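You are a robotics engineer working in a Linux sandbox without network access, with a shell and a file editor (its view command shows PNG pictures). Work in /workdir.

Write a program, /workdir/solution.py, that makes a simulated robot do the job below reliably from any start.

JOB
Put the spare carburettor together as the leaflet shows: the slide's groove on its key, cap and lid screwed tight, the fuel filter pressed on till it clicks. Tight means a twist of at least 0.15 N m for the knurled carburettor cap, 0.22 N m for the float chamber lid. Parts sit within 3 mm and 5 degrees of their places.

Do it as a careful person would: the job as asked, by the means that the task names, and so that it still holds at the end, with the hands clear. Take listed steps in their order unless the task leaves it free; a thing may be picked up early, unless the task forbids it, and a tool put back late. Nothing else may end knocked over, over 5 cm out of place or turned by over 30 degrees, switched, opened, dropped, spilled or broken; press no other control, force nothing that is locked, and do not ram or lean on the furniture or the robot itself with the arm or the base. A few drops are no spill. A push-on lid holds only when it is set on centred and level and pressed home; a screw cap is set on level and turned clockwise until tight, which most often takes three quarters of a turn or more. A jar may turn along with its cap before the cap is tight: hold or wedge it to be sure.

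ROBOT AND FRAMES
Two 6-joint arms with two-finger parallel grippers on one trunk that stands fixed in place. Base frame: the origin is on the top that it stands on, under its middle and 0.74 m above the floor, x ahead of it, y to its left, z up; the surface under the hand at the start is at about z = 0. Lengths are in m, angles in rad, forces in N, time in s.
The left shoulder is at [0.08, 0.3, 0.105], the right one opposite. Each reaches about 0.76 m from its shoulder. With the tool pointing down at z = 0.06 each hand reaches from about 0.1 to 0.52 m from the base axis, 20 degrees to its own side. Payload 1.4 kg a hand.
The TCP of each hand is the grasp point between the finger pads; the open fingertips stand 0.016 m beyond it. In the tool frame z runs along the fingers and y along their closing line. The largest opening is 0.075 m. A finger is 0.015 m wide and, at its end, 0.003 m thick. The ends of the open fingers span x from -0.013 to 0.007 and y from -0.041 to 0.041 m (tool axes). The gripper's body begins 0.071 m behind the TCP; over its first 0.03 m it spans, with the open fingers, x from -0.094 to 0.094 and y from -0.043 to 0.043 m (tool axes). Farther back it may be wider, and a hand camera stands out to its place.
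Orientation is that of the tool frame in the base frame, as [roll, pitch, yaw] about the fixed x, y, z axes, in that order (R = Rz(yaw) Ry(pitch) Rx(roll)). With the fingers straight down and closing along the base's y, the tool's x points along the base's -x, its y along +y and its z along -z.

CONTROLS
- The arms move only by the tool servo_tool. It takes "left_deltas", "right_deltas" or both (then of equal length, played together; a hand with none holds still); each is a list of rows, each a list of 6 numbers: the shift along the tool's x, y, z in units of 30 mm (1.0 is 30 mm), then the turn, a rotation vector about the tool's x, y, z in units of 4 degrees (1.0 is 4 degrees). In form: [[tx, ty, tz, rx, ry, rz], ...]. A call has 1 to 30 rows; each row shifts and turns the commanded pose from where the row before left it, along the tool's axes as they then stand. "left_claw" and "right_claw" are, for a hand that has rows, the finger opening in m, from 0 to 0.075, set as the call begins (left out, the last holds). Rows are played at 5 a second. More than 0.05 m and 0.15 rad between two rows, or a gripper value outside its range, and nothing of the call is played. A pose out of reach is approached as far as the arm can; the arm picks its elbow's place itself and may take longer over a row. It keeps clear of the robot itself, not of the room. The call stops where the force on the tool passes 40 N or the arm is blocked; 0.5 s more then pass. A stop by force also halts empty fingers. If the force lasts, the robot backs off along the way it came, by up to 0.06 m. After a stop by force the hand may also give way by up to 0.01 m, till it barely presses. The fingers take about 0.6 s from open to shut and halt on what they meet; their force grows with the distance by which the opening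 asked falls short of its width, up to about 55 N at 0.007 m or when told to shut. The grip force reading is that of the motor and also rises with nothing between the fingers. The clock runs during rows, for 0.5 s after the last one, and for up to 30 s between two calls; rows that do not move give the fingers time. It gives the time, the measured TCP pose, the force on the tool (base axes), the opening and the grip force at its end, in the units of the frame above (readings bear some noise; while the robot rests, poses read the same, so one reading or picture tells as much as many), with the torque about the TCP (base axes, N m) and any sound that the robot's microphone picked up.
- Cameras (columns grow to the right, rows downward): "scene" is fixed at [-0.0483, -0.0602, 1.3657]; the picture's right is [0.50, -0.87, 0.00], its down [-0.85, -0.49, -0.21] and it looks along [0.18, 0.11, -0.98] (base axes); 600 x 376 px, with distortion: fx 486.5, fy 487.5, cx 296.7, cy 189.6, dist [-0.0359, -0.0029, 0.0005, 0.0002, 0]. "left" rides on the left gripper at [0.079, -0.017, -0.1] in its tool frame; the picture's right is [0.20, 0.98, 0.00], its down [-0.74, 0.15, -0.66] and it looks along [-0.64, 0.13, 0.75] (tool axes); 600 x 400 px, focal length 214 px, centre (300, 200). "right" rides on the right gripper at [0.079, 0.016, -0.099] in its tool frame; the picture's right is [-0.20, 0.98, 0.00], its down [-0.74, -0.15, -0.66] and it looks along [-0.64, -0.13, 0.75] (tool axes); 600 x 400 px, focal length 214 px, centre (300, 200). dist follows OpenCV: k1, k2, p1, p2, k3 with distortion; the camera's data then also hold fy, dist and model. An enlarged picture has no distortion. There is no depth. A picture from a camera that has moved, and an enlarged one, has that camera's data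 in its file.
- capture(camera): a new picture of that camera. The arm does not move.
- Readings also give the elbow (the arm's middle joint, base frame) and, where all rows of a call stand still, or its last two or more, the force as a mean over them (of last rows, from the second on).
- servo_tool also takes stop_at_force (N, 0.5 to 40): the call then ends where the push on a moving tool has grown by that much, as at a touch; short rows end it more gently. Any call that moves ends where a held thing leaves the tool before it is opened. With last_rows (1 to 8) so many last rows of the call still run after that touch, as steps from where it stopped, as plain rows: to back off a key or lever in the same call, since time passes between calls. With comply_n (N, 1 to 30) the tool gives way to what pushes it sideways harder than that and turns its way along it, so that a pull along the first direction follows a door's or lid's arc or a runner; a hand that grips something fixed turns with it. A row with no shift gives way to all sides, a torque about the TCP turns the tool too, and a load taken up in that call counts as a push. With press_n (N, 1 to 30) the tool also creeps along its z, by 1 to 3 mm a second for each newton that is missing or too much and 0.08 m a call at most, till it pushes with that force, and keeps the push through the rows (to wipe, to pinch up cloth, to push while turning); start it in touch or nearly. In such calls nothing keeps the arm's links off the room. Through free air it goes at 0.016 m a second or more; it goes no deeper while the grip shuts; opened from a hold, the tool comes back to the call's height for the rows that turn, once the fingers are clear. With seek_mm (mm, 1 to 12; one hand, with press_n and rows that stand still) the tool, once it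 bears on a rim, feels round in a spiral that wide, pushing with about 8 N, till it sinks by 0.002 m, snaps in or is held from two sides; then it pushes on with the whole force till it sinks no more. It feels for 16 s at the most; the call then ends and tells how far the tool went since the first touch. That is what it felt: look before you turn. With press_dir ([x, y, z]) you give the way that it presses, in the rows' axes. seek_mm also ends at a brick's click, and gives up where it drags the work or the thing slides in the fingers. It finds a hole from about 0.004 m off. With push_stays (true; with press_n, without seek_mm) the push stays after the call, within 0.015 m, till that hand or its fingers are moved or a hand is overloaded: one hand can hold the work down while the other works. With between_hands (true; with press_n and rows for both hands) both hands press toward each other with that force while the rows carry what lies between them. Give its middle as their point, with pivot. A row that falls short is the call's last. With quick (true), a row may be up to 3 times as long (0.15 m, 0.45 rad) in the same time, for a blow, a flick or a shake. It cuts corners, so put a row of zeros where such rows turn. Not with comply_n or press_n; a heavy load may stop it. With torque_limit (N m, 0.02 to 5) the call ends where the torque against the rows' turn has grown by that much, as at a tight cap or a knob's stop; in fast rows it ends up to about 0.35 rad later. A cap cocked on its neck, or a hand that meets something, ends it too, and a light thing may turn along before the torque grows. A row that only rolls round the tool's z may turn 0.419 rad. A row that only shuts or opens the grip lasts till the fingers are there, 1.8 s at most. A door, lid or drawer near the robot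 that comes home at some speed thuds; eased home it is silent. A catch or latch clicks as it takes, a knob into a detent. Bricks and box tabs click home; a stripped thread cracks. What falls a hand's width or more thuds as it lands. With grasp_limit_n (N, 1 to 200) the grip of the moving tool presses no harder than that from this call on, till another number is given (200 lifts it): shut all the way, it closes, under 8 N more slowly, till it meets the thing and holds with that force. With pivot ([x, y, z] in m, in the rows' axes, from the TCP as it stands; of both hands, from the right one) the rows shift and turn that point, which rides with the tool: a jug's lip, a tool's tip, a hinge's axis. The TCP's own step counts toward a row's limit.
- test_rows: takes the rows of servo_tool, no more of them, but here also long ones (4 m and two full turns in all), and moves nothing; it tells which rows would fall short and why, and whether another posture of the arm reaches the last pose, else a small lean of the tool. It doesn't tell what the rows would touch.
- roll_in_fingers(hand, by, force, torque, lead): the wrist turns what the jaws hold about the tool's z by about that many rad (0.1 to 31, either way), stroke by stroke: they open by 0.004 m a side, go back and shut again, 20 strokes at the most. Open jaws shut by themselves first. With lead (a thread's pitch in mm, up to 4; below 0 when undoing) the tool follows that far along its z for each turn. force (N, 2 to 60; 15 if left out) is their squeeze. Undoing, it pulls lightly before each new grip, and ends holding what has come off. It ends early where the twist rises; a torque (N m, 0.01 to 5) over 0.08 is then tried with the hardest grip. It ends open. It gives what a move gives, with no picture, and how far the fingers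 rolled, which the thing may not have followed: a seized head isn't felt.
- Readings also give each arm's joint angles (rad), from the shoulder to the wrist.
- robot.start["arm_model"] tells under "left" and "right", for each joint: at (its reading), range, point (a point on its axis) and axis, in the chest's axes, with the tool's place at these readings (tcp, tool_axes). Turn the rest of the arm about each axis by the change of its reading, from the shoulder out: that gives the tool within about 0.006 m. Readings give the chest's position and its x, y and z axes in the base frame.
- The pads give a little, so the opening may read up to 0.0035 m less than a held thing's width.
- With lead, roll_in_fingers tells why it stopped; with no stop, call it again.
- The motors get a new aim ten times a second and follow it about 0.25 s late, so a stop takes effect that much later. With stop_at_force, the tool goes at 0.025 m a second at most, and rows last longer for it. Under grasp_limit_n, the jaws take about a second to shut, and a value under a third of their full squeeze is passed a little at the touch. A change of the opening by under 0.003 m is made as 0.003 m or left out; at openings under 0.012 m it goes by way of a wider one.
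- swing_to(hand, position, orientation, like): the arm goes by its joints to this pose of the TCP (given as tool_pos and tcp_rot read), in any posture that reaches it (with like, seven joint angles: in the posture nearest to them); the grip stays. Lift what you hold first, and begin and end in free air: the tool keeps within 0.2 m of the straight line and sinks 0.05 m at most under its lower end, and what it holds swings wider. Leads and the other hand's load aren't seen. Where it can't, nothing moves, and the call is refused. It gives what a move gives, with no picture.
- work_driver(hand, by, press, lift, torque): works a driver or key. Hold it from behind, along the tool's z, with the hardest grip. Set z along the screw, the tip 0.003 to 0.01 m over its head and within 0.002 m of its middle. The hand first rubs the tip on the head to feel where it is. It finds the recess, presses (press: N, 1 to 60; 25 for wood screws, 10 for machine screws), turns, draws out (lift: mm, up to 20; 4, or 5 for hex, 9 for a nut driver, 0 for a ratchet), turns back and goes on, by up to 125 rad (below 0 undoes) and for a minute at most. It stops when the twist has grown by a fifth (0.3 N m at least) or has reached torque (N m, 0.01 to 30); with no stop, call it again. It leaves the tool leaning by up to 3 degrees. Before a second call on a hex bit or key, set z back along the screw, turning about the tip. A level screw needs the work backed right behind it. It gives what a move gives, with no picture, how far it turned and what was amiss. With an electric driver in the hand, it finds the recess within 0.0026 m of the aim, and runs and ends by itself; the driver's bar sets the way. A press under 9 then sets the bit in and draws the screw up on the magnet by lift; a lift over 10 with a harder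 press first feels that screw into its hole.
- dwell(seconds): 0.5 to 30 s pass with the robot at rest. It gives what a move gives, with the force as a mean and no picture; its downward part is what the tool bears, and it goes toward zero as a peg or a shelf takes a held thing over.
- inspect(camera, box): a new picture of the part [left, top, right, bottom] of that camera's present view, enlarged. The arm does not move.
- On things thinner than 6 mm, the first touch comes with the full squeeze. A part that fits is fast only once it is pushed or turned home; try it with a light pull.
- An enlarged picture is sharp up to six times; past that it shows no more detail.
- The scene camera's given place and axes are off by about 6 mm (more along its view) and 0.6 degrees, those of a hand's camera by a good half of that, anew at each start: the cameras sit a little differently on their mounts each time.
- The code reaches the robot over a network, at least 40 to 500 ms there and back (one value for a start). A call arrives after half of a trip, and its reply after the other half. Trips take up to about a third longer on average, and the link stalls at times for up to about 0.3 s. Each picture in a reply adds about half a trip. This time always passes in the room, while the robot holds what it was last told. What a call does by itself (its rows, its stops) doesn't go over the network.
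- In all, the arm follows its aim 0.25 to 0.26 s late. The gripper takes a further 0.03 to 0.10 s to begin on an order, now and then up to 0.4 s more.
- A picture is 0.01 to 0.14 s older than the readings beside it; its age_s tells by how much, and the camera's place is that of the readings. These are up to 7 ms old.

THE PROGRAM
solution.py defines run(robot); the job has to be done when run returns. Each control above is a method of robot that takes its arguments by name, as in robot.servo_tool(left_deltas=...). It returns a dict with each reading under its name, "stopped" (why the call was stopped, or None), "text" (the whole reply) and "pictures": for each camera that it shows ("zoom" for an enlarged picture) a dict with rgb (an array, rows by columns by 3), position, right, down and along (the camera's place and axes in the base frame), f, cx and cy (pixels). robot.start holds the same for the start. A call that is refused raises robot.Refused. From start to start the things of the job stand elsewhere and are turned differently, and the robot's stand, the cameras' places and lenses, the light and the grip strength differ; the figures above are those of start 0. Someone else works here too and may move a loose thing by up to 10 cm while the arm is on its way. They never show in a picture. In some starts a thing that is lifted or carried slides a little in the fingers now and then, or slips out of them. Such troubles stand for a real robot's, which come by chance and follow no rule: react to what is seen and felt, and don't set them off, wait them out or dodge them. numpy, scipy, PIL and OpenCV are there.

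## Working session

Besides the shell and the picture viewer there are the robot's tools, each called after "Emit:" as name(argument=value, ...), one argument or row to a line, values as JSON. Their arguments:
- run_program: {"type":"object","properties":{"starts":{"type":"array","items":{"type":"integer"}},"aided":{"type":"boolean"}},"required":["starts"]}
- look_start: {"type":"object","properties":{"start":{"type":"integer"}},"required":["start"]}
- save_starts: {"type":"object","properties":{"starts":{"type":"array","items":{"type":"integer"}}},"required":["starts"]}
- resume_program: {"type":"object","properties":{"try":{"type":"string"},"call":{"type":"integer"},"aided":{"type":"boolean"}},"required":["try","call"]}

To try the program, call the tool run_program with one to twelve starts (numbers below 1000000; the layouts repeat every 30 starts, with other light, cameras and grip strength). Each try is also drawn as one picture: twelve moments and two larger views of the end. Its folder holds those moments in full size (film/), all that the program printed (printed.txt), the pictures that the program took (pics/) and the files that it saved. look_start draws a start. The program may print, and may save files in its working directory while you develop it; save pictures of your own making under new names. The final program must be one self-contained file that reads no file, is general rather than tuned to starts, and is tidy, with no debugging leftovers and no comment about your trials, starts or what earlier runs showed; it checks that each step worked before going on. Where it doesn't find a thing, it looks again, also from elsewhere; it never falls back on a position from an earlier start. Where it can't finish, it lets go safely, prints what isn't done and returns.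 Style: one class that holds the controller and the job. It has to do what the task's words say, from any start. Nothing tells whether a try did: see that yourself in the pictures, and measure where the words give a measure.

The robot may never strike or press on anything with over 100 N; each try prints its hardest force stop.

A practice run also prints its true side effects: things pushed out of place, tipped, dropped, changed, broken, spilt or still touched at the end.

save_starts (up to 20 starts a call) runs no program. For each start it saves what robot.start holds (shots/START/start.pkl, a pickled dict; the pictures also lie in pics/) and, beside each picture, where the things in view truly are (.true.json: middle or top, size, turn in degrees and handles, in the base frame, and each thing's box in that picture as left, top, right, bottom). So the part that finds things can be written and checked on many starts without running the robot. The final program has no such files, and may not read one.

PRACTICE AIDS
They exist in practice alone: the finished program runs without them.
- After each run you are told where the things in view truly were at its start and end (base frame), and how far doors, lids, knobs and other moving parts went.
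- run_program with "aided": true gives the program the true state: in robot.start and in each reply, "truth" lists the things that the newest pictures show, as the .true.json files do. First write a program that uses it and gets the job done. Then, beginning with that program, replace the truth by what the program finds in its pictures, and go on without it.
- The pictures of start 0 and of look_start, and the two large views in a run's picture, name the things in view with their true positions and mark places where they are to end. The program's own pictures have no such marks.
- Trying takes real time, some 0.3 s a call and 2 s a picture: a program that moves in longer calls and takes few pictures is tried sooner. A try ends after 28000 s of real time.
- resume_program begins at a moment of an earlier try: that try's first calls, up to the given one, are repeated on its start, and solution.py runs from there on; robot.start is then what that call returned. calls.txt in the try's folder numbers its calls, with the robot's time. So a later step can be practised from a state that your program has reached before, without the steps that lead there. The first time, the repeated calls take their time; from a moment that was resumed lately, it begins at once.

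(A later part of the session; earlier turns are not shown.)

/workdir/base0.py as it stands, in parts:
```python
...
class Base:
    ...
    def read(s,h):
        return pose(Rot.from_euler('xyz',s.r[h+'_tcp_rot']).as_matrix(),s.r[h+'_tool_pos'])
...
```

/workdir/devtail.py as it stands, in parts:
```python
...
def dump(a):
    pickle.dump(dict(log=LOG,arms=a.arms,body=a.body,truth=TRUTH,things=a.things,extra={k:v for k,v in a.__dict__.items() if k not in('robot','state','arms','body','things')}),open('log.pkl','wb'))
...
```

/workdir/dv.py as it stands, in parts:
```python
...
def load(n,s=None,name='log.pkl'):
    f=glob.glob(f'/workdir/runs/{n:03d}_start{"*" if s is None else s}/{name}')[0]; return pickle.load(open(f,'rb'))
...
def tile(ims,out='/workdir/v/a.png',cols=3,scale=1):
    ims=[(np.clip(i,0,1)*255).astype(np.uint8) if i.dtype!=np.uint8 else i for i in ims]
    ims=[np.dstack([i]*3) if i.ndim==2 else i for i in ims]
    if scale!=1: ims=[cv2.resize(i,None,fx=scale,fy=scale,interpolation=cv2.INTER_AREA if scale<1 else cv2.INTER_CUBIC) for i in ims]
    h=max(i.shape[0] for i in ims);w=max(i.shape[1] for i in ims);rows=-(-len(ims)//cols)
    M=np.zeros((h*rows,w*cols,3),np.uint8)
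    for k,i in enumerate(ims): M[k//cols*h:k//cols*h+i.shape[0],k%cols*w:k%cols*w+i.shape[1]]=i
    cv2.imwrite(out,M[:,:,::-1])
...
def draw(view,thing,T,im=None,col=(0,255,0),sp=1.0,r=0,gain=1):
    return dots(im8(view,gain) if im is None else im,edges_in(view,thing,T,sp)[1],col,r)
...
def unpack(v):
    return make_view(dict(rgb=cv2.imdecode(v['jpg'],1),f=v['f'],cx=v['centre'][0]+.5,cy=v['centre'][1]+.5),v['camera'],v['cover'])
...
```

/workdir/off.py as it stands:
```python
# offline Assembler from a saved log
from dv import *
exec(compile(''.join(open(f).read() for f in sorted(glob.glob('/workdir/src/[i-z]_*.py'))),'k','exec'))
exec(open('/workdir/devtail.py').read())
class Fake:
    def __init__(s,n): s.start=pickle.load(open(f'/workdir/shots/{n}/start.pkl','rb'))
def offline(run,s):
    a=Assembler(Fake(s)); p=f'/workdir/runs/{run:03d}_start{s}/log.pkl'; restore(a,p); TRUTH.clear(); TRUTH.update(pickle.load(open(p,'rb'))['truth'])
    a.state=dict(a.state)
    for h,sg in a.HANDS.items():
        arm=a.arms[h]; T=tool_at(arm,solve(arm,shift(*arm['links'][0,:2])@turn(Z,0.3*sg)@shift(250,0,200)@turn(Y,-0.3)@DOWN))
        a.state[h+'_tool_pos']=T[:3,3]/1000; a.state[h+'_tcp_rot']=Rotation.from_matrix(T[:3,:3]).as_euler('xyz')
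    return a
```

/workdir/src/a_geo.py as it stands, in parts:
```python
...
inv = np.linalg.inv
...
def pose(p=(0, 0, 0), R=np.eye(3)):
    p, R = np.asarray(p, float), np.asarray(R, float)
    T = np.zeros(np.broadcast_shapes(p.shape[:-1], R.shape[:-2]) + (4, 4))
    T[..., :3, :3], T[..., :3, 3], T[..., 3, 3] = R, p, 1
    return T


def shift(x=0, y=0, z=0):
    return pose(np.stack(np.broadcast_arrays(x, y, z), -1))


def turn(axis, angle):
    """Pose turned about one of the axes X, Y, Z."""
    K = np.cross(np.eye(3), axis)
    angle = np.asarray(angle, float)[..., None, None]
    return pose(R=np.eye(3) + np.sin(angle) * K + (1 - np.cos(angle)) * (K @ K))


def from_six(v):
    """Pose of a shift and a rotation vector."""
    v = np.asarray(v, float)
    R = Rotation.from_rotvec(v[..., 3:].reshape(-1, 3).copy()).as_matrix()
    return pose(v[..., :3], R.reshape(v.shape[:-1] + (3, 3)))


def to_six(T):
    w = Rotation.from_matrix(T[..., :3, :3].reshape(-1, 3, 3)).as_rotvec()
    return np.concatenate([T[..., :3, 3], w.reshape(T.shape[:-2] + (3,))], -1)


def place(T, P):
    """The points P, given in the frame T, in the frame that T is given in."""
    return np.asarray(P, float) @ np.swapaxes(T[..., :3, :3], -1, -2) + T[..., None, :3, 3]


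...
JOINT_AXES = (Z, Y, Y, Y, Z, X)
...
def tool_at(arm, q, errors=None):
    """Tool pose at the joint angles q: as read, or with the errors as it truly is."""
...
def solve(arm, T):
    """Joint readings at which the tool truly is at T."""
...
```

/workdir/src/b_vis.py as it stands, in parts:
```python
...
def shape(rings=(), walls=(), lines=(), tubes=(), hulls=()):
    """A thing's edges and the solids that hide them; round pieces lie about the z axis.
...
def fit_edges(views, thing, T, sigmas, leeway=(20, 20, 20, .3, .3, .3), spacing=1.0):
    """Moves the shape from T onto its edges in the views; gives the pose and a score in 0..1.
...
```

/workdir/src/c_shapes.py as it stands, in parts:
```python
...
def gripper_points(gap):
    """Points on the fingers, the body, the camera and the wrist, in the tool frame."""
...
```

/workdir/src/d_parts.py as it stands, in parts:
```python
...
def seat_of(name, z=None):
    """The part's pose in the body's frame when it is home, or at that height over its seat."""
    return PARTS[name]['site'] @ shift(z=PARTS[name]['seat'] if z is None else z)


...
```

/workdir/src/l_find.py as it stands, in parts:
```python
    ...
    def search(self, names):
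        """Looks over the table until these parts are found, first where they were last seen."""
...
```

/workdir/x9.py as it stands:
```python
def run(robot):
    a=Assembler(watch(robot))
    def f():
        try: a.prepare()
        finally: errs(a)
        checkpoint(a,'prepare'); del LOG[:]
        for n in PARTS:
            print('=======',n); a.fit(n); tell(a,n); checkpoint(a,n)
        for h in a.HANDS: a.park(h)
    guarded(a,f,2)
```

View /workdir/v/a.png

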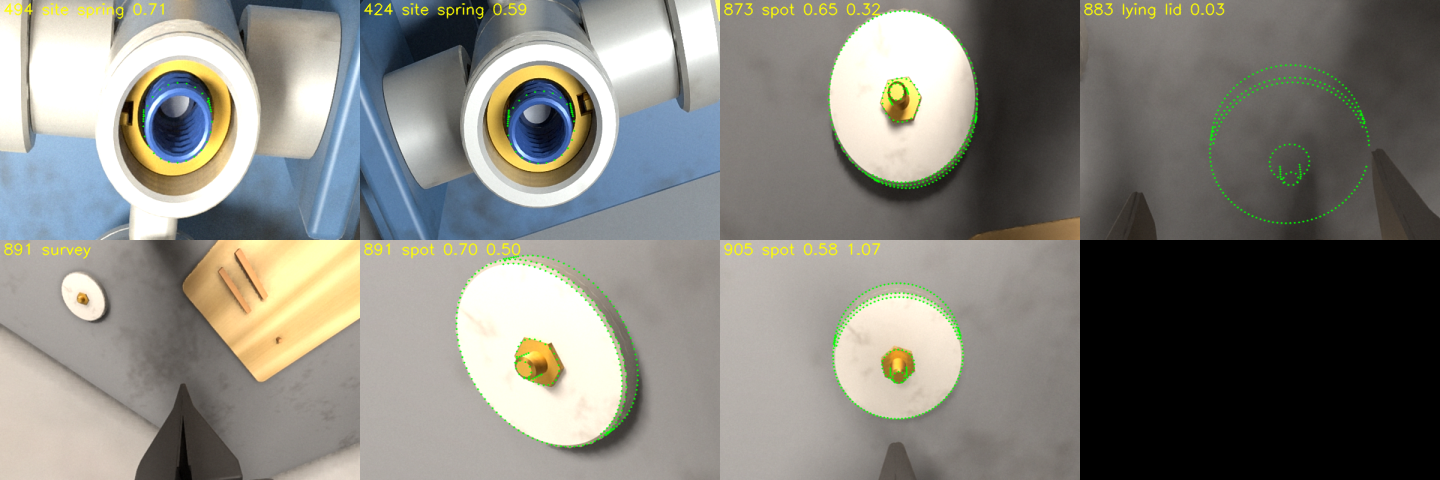

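View /workdir/runs/026_start5/film.png

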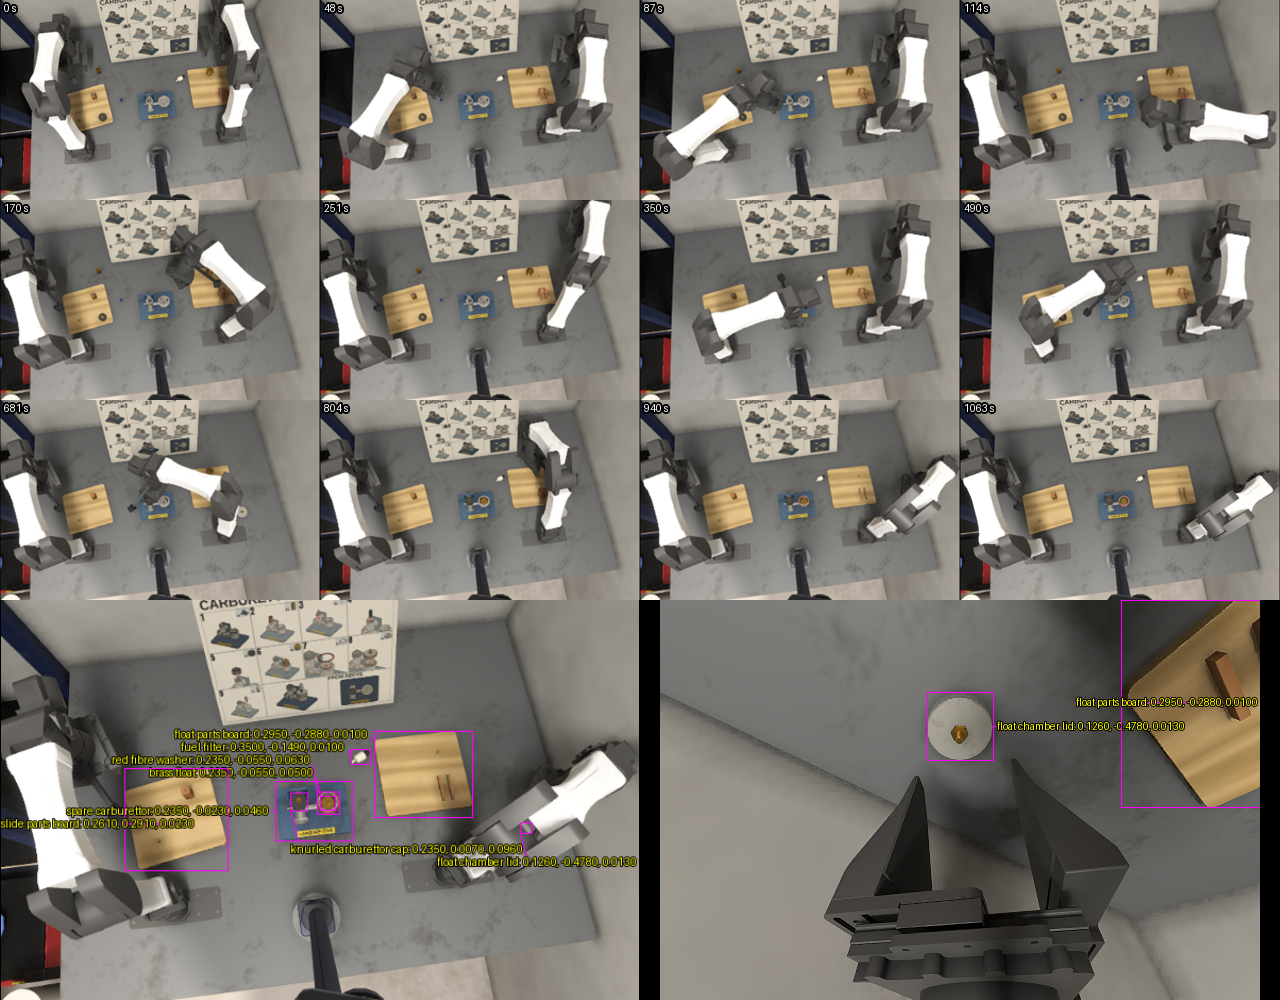

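```bash
cd /workdir && cat > t30.py <<'E'
from off import *
def joints(arm,q):
    T=np.eye(4); out=[]; fl=from_six(arm['errors'][:7])
    for k,ax in enumerate(JOINT_AXES):
        T=T@pose(arm['links'][k])@fl[k]@turn(ax,q[k]); out.append(T)
    return out
for run,s,hand,t0,t1 in((26,5,'right',900,1063),(12,0,'right',250,400),(12,9,'right',250,400),(12,19,'right',250,400)):
    D=load(run,s); arm=D['arms'][hand]; B=inv(D['body'])
    if run==26: print(arm['links'],arm['tip'],arm['limits'])
    seen=set()
    for e in D['log']:
        if t0<e['t']<t1:
            q=solve(arm,e['tools'][hand]); J=joints(arm,q); P=place(B,[T[:3,3] for T in J[2:]])
            G=place(B@e['tools'][hand],gripper_points(e['gaps'][hand]))
            if min(P[:,1].min(),G[:,1].min())<-470 and tuple(q.round(1)) not in seen:
                seen.add(tuple(q.round(1))); print(run,s,int(e['t']),e['tag'][:8],q,'elbow',P[0].round(),'pitch',P[1].round(),'yaw',P[2].round(),'grip ymin',G[:,1].min().round())
E
python3 t30.py
```

```text
[[  59.9  -300.    105.1 ]
 [  20.      0.      0.  ]
 [ 264.07    0.      0.  ]
 [ 252.23    0.      0.  ]
 [  74.03    0.      0.  ]
 [   0.      0.      0.  ]] [[  0.     0.     1.   166.22]
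 [  0.     1.     0.    -0.01]
 [ -1.     0.     0.   -43.99]
 [  0.     0.     0.     1.  ]] [[-2.58  3.02]
 [-3.11  0.49]
 [-0.2   2.81]
 [-1.3   1.78]
 [-1.54  1.54]
 [-2.06  2.06]]
26 5 905 spot [-1.16 -1.78  1.83  1.43 -0.05 -0.62] elbow [-173. -246.  362.] pitch [ -75. -478.  344.] yaw [ -74. -478.  270.] grip ymin -546.0
26 5 923 spot [-1.16 -1.78  1.83  1.43 -0.05 -0.62] elbow [-172. -247.  362.] pitch [ -75. -479.  344.] yaw [ -74. -479.  270.] grip ymin -547.0
26 5 935 spot [-1.   -1.67  1.78  1.38 -0.05 -0.66] elbow [-162. -274.  367.] pitch [ -29. -486.  334.] yaw [ -28. -485.  260.] grip ymin -548.0
26 5 958 lying li [-1.21 -1.79  2.01  1.21 -0.02 -0.53] elbow [-172. -242.  361.] pitch [ -88. -473.  303.] yaw [ -85. -476.  229.] grip ymin -549.0
26 5 966 survey [-0.62 -1.66  1.49  1.67 -0.04 -0.03] elbow [-162. -274.  367.] pitch [  38. -422.  409.] yaw [  38. -422.  335.] grip ymin -490.0
26 5 974 spot [-0.9  -1.52  1.69  1.47 -0.14 -0.57] elbow [-138. -304.  368.] pitch [  14. -501.  323.] yaw [   8. -492.  250.] grip ymin -556.0
26 5 986 spot [-1.01 -1.66  1.85  1.3  -0.05 -0.67] elbow [-161. -274.  367.] pitch [ -32. -484.  316.] yaw [ -31. -484.  242.] grip ymin -547.0
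26 5 999 spot [-1.01 -1.66  1.85  1.28 -0.05 -0.68] elbow [-161. -274.  367.] pitch [ -31. -485.  317.] yaw [ -29. -486.  243.] grip ymin -550.0
26 5 1038 spot [-1.   -1.65  1.85  1.3  -0.05 -0.66] elbow [-160. -277.  367.] pitch [ -29. -486.  315.] yaw [ -28. -485.  241.] grip ymin -548.0
12 0 276 survey r [-0.36 -1.26  1.02  1.6  -0.    0.01] elbow [-122. -415.  357.] pitch [ 108. -501.  414.] yaw [ 120. -505.  341.] grip ymin -576.0
12 0 285 survey r [-0.61 -1.93  1.67  1.7  -0.01  0.01] elbow [-278. -338.  351.] pitch [ -77. -476.  415.] yaw [ -71. -479.  342.] grip ymin -554.0
12 9 283 survey r [-0.33 -1.17  0.94  1.64 -0.08  0.19] elbow [ -80. -419.  349.] pitch [ 151. -499.  411.] yaw [ 169. -506.  340.] grip ymin -590.0
12 9 292 survey r [-0.55 -1.85  1.64  1.69 -0.03 -0.03] elbow [-242. -350.  357.] pitch [ -33. -478.  415.] yaw [ -22. -486.  342.] grip ymin -566.0
12 9 348 fuel fil [-0.38 -1.69  1.9   1.44 -0.01  1.05] elbow [-206. -374.  367.] pitch [  23. -467.  318.] yaw [  23. -468.  244.] grip ymin -531.0
12 9 353 fuel fil [-0.18 -1.58  1.79  1.45 -0.01 -0.31] elbow [-178. -381.  369.] pitch [  65. -426.  320.] yaw [  65. -427.  246.] grip ymin -493.0
12 9 358 fuel fil [-0.03 -1.71  1.93  1.44 -0.   -1.48] elbow [-212. -377.  366.] pitch [  34. -387.  315.] yaw [  34. -388.  241.] grip ymin -537.0
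12 19 303 survey r [-0.3  -1.24  1.    1.62  0.07  0.26] elbow [-135. -456.  355.] pitch [ 100. -526.  415.] yaw [ 116. -531.  343.] grip ymin -597.0
```

```bash
cd /workdir && ls runs/026_start5/film | head -20; python3 - <<'E'
import cv2,glob
f=sorted(glob.glob('/workdir/runs/026_start5/film/*'))
ims=[cv2.imread(x) for x in f]; print([i.shape for i in ims])
import numpy as np
a=cv2.imread('/workdir/shots/18/pics/000_scene.png'); b=cv2.imread('/workdir/shots/6/pics/000_scene.png')
cv2.imwrite('/workdir/v/a.png',cv2.resize(np.hstack([a,b]),None,fx=1.25,fy=1.25,interpolation=cv2.INTER_CUBIC))
E
```

```text
00_0s.png
01_48s.png
02_87s.png
03_114s.png
04_170s.png
05_251s.png
06_350s.png
07_490s.png
08_681s.png
09_804s.png
10_940s.png
11_1063s.png
[(400, 640, 3), (400, 640, 3), (400, 640, 3), (400, 640, 3), (400, 640, 3), (400, 640, 3), (400, 640, 3), (400, 640, 3), (400, 640, 3), (400, 640, 3), (400, 640, 3), (400, 640, 3)]
```

View /workdir/v/a.png

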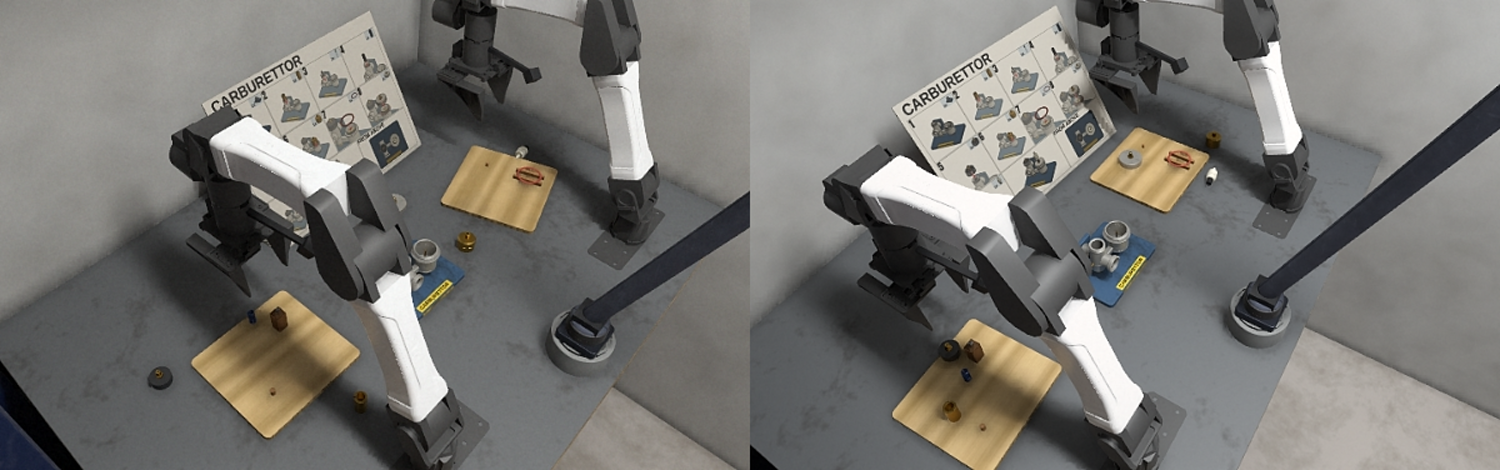

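```bash
cd /workdir && cat > t31.py <<'E'
from off import *
import re
def jac(arm,q):
    T=tool_at(arm,q); M=tool_at(arm,q+1e-4*np.eye(6))
    return np.c_[(M[:,:3,3]-T[:3,3])/1000,to_six(M@inv(T))[:,3:]]/1e-4   # joint x wrench
for s in (4,6):
    D=load(26,s); L=[e for e in D['log'] if e['tag']=='press']; lines=open(f'/workdir/runs/026_start{s}/out.txt').read().split('\n')
    rows=[]
    for i,l in enumerate(lines):
        if l.endswith(' press'):
            m=lines[i-2]; z=float(m.split()[0][1:]); hand=m.split()[2]
            F=eval(re.search(r'F \[.*?\] (\[.*?\])',m).group(1)); Tq=eval(re.search(r' T (\[.*?\])',m).group(1)); rows.append((z,hand,np.r_[F,Tq]))
    A=[];B=[]
    for (z,hand,W),e in zip(rows,L):
        arm=D['arms'][hand]; q=solve(arm,e['tools'][hand]); 
        if z==91: T0=e['tools'][hand]; t0=jac(arm,q)@W
        else: A.append(solve(arm,shift(z=z-91)@T0)-q); B.append(jac(arm,q)@W-t0)
    A=np.array(A);B=np.array(B); print(s,len(A),'K',-(A*B).sum(0)/(A*A).sum(0),'K2',-(B*B).sum(0)/(A*B).sum(0),'rms tau',B.std(0))
    keep=[e for e in D['log'] if e['t']<(1130 if s==4 else 1500)]
    D['log']=keep; pickle.dump(D,open(f'/workdir/runs/026_start{s}/log.pkl','wb'))
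E
python3 t31.py; rm -rf runs/026_start4/pics runs/026_start6/pics; grep -n -E "plan|grip|snap|stopped|inserted|site" runs/026_start6/out.txt | sed -n '/filter/,$p' | head -24 | cut -c1-170
```

```text
4 792 K [168.69 195.76 -21.84  14.17  16.57   1.43] K2 [ 590.46  266.68 -989.75   35.17   18.11  227.48] rms tau [0.88 0.66 0.51 0.22 0.27 0.1 ]
371: 1418 #711 plan filter right [  0. -65.] 11.00 -0.88 -0.20 None
376: 1440 #721 grip 18.60 57.60
429: 1504 #758 inserted [-1.99 -0.56 13.94] 78
480: 1549 #792 inserted [-0.88 -0.14 12.02] 78
531: 1591 #825 inserted [-1.99 -0.5  14.9 ] 78
582: 1634 #859 inserted [-0.59  0.23  8.52] 78
633: 1680 #895 inserted [-0.32 -0.19  7.44] 78
684: 1727 #932 inserted [-1.28  0.55  7.77] 78
735: 1775 #969 inserted [-0.92 -0.42  6.64] 78
786: 1818 #1003 inserted [-0.65 -0.13 11.27] 78
833:   z71.5 1861 right tool [-11.77 -33.68 106.37] lag [-0.79  0.81 -7.52] F [-1.3, -5.3, 14.1] [-1.24, -4.4, 14.22] T [-0.42, -0.03, -0.03] gap 18.6 58.0 ['heard: snap'
834:['heard: snap']
837: 1862 #1037 inserted [ 0.2  -2.45  5.39] 78
888: 1910 #1074 inserted [ 0.95 -1.52  6.2 ] 78
948:   ! servo_tool stopped in row 2 (right hand): the force on the tool passed its limit at 40 N (the readings are from after the stop); the commanded pose is now the me
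956: 1944 #1106 inserted [-0.05 -0.06 10.38] 78
963: 1991 #1125 plan filter right [  0. -65.] 13.00 -1.06 -0.28 None
968: 2014 #1136 grip 18.50 57.90
1021: 2078 #1173 inserted [-2.81  0.14  8.82] 78
1072: 2122 #1207 inserted [-1.96 -1.54 13.8 ] 78
1123: 2171 #1244 inserted [-0.77 -0.38  7.43] 78
1174: 2218 #1281 inserted [-2.08  0.07  7.86] 78
1225: 2262 #1315 inserted [ 0.11 -1.04  9.53] 78
1276: 2309 #1352 inserted [ 1.94 -1.57 11.53] 78Traceback (most recent call last):
  File "/workdir/t31.py", line 12, in <module>
    F=eval(re.search(r'F \[.*?\] (\[.*?\])',m).group(1)); Tq=eval(re.search(r' T (\[.*?\])',m).group(1)); rows.append((z,hand,np.r_[F,Tq]))
           ^^^^^^^^^^^^^^^^^^^^^^^^^^^^^^^^^^^^^^^^^
AttributeError: 'NoneType' object has no attribute 'group'
```

```bash
cd /workdir && cat > t31.py <<'E'
from off import *
import re
def jac(arm,q):
    T=tool_at(arm,q); M=tool_at(arm,q+1e-4*np.eye(6))
    return np.c_[(M[:,:3,3]-T[:3,3])/1000,to_six(M@inv(T))[:,3:]]/1e-4   # joint x wrench
for s,sel in ((4,range(0,7)),(6,list(range(0,7))+list(range(56,63)))):
    D=load(26,s); L=[e for e in D['log'] if e['tag']=='press']; lines=open(f'/workdir/runs/026_start{s}/out.txt').read().split('\n')
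    rows=[]
    for i,l in enumerate(lines):
        if l.endswith(' press') and len(rows)<70:
            m=lines[i-2]; z=float(m.split()[0][1:]); hand=m.split()[2]
            F=eval(re.search(r'F (\[.*?\])',m).group(1)); Tq=eval(re.search(r' T (\[.*?\])',m).group(1)); rows.append((z,hand,np.r_[F,Tq]))
    for k,((z,hand,W),e) in enumerate(zip(rows,L)):
        arm=D['arms'][hand]; q=solve(arm,e['tools'][hand]); 
        if z==91: T0=e['tools'][hand]; t0=jac(arm,q)@W
        if k in sel: print(s,z,'dq mrad',((solve(arm,shift(z=z-91)@T0)-q)*1000).round(),'tau',jac(arm,q)@W,'Fz',W[2], 'lever',jac(arm,q)[:,2] if z==91 else '')
    if s==6:
        D['log']=[e for e in D['log'] if e['t']<1900]; pickle.dump(D,open(f'/workdir/runs/026_start{s}/log.pkl','wb'))
E
python3 t31.py
```

```text
4 91.0 dq mrad [0. 0. 0. 0. 0. 0.] tau [ 0.79 -0.54 -0.09  0.12  0.33 -0.03] Fz 1.5 lever [ 0.   -0.35 -0.23 -0.01  0.17 -0.  ]
4 88.0 dq mrad [-2.  3. -2. -3. -3. -1.] tau [-0.82 -1.16 -0.85 -0.04  0.36  0.02] Fz 3.4 lever 
4 85.0 dq mrad [  0.   5.   0.  -8. -10.   1.] tau [-0.31 -0.88 -0.5   0.08  0.32  0.08] Fz 2.7 lever 
4 82.0 dq mrad [  2.   7.  -1.  -9. -21.  -0.] tau [-0.53 -1.37 -0.88  0.04  0.52  0.04] Fz 4.1 lever 
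4 79.0 dq mrad [  3.   5.   2. -15. -33.   4.] tau [-0.62 -1.74 -0.95  0.13  0.68  0.06] Fz 5.2 lever 
4 76.0 dq mrad [  4.   9.  -2. -11. -42.   2.] tau [-1.23 -1.57 -0.92  0.08  0.6   0.05] Fz 4.7 lever 
4 73.0 dq mrad [  6.   6.   0. -17. -56.   8.] tau [-1.46 -2.22 -1.27  0.14  0.94  0.08] Fz 6.7 lever 
6 91.0 dq mrad [0. 0. 0. 0. 0. 0.] tau [ 0.49 -0.26 -0.66 -0.31  0.03  0.03] Fz 1.0 lever [ 0.   -0.32 -0.32 -0.08 -0.11  0.  ]
6 88.0 dq mrad [-0.  0.  3. -2. -0.  1.] tau [-0.18 -0.32  0.07  0.19 -0.21 -0.06] Fz 0.9 lever 
6 85.0 dq mrad [  1.   2.   7. -11.   1.  -0.] tau [ 0.34 -1.28 -1.33 -0.27 -0.28 -0.05] Fz 4.3 lever 
6 82.0 dq mrad [ 1.  7.  4. -8.  0.  3.] tau [ 1.16 -1.52 -1.6  -0.34 -0.03 -0.04] Fz 5.1 lever 
6 79.0 dq mrad [-2. 12.  1. -4. 10.  0.] tau [ 1.37 -2.27 -2.02 -0.31 -0.28 -0.06] Fz 7.4 lever 
6 76.0 dq mrad [-4. 14.  2. -4. 21. -0.] tau [ 1.44 -2.84 -1.96 -0.06 -0.54 -0.12] Fz 9.0 lever 
6 73.0 dq mrad [-2. 16.  1.  7. 30.  7.] tau [ 1.5  -2.96 -2.29 -0.24 -0.57 -0.09] Fz 9.4 lever 
6 91.0 dq mrad [0. 0. 0. 0. 0. 0.] tau [-0.37 -0.25  0.09 -0.05 -0.18 -0.04] Fz 0.7 lever [ 0.   -0.3  -0.24 -0.1   0.02  0.  ]
6 88.0 dq mrad [ 0. -0.  3. -6.  1. -1.] tau [-0.32 -0.33 -0.16 -0.07 -0.02 -0.06] Fz 1.2 lever 
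6 85.0 dq mrad [-0. -2.  5. 10.  8.  5.] tau [-0.36 -0.9  -0.37 -0.19 -0.1  -0.13] Fz 3.2 lever 
6 82.0 dq mrad [ 1.  6.  4. 12.  8.  2.] tau [-0.11 -1.62 -0.85 -0.43 -0.11 -0.1 ] Fz 5.5 lever 
6 79.0 dq mrad [ 2. -6.  2. 69. 10. 38.] tau [-0.21 -2.05 -0.71 -0.5  -0.23 -0.19] Fz 7.0 lever 
6 76.0 dq mrad [ 1. -6.  4. 90. 16. 44.] tau [-0.09 -2.94 -0.98 -0.74 -0.27 -0.23] Fz 9.9 lever 
6 73.0 dq mrad [ 1. -3.  4. 99. 17. 50.] tau [-0.49 -3.98 -1.23 -0.92 -0.44 -0.45] Fz 13.9 lever 
```

```bash
cd /workdir && cat > t32.py <<'E'
from off import *
top=shape(rings=[(5.74,25.4,0),(4.4,25.6,0)])
ims=[]
for s in (4,5,6,7):
    D=load(26,s); L=D['log']; i=[k for k,e in enumerate(L) if e['tag']=='site spring'][0]; e=L[i]; body=L[i-1]['T']@shift(z=-75); v=unpack(e['view'])
    F=[fit_edges([v],top,body@seat_of('spring',z),(.7,.5,.4,.3),(.25,.25,.5,.02,.02,.01),.6) for z in np.arange(64,93)]
    T,sc=max(F,key=lambda f:f[1]); print(s,e['rest'][0],(inv(body)@e['T'])[:3,3],'|',sc,(inv(body)@T)[:3,3],np.array([f[1] for f in F])[::2]); ims.append(draw(v,top,T,r=1))
    pickle.dump(dict(D,log=[e for e in L if e['t']<1150 or s!=7]),open(f'/workdir/runs/026_start{s}/log.pkl','wb'))
tile(ims,cols=4,scale=.6)
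E
python3 t32.py
```

```text
4 0.5887205839545065 [-0.43 29.71 72.56] | 0.6811129794637297 [-0.04 29.91 68.81] [0.48 0.64 0.66 0.67 0.4  0.42 0.35 0.33 0.3  0.36 0.34 0.28 0.31 0.24 0.3 ]
5 0.713895212081886 [-0.11 30.44 69.25] | 0.5987792592260198 [ 0.03 30.05 64.18] [0.6  0.34 0.37 0.35 0.32 0.33 0.3  0.35 0.38 0.34 0.27 0.28 0.23 0.3  0.22]
6 0.6751985973133722 [-0.23 30.34 67.63] | 0.4107403686289799 [ 0.03 29.96 67.07] [0.39 0.4  0.39 0.4  0.34 0.33 0.27 0.28 0.27 0.28 0.18 0.16 0.17 0.17 0.15]
7 0.7155373461486397 [ 0.09 29.97 68.05] | 0.68931450596705 [ 0.06 30.08 66.22] [0.47 0.69 0.67 0.66 0.63 0.38 0.42 0.45 0.42 0.36 0.41 0.34 0.37 0.37 0.3 ]
```

```bash
cd /workdir; ls; wc -l src/*.py devtail.py x9.py; cat mk.sh
```

```text
base0.py
carb1.py
dev.py
devtail.py
dv.py
kin.py
lg.sh
mk.sh
mont.py
off.py
old
pics
pm.py
runs
sh.py
shots
solution.py
src
start0
t1.py
t10.py
t11.py
t12.py
t13.py
t14.py
t15.py
t16.py
t17.py
t18.py
t19.py
t2.py
t20.py
t21.py
t22.py
t23.py
t24.py
t25.py
t26.py
t27.py
t28.py
t29.py
t3.py
t30.py
t31.py
t32.py
t4.py
t5.py
t6.py
t7.py
t8.py
t9.py
v
vis0.py
x1.py
x2.py
x3.py
x4.py
x5.py
x6.py
x7.py
x8.py
x9.py
  174 src/a_geo.py
  219 src/b_vis.py
  115 src/c_shapes.py
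  136 src/d_parts.py
  153 src/e_find.py
  279 src/k_core.py
  101 src/l_find.py
  102 src/l_plan.py
  282 src/m_handle.py
   43 src/n_job.py
  103 devtail.py
   10 x9.py
 1717 total
#!/bin/bash
cd /workdir; cat src/*.py devtail.py $1 > solution.py; python3 -c "import ast;ast.parse(open('/workdir/solution.py').read())"
```

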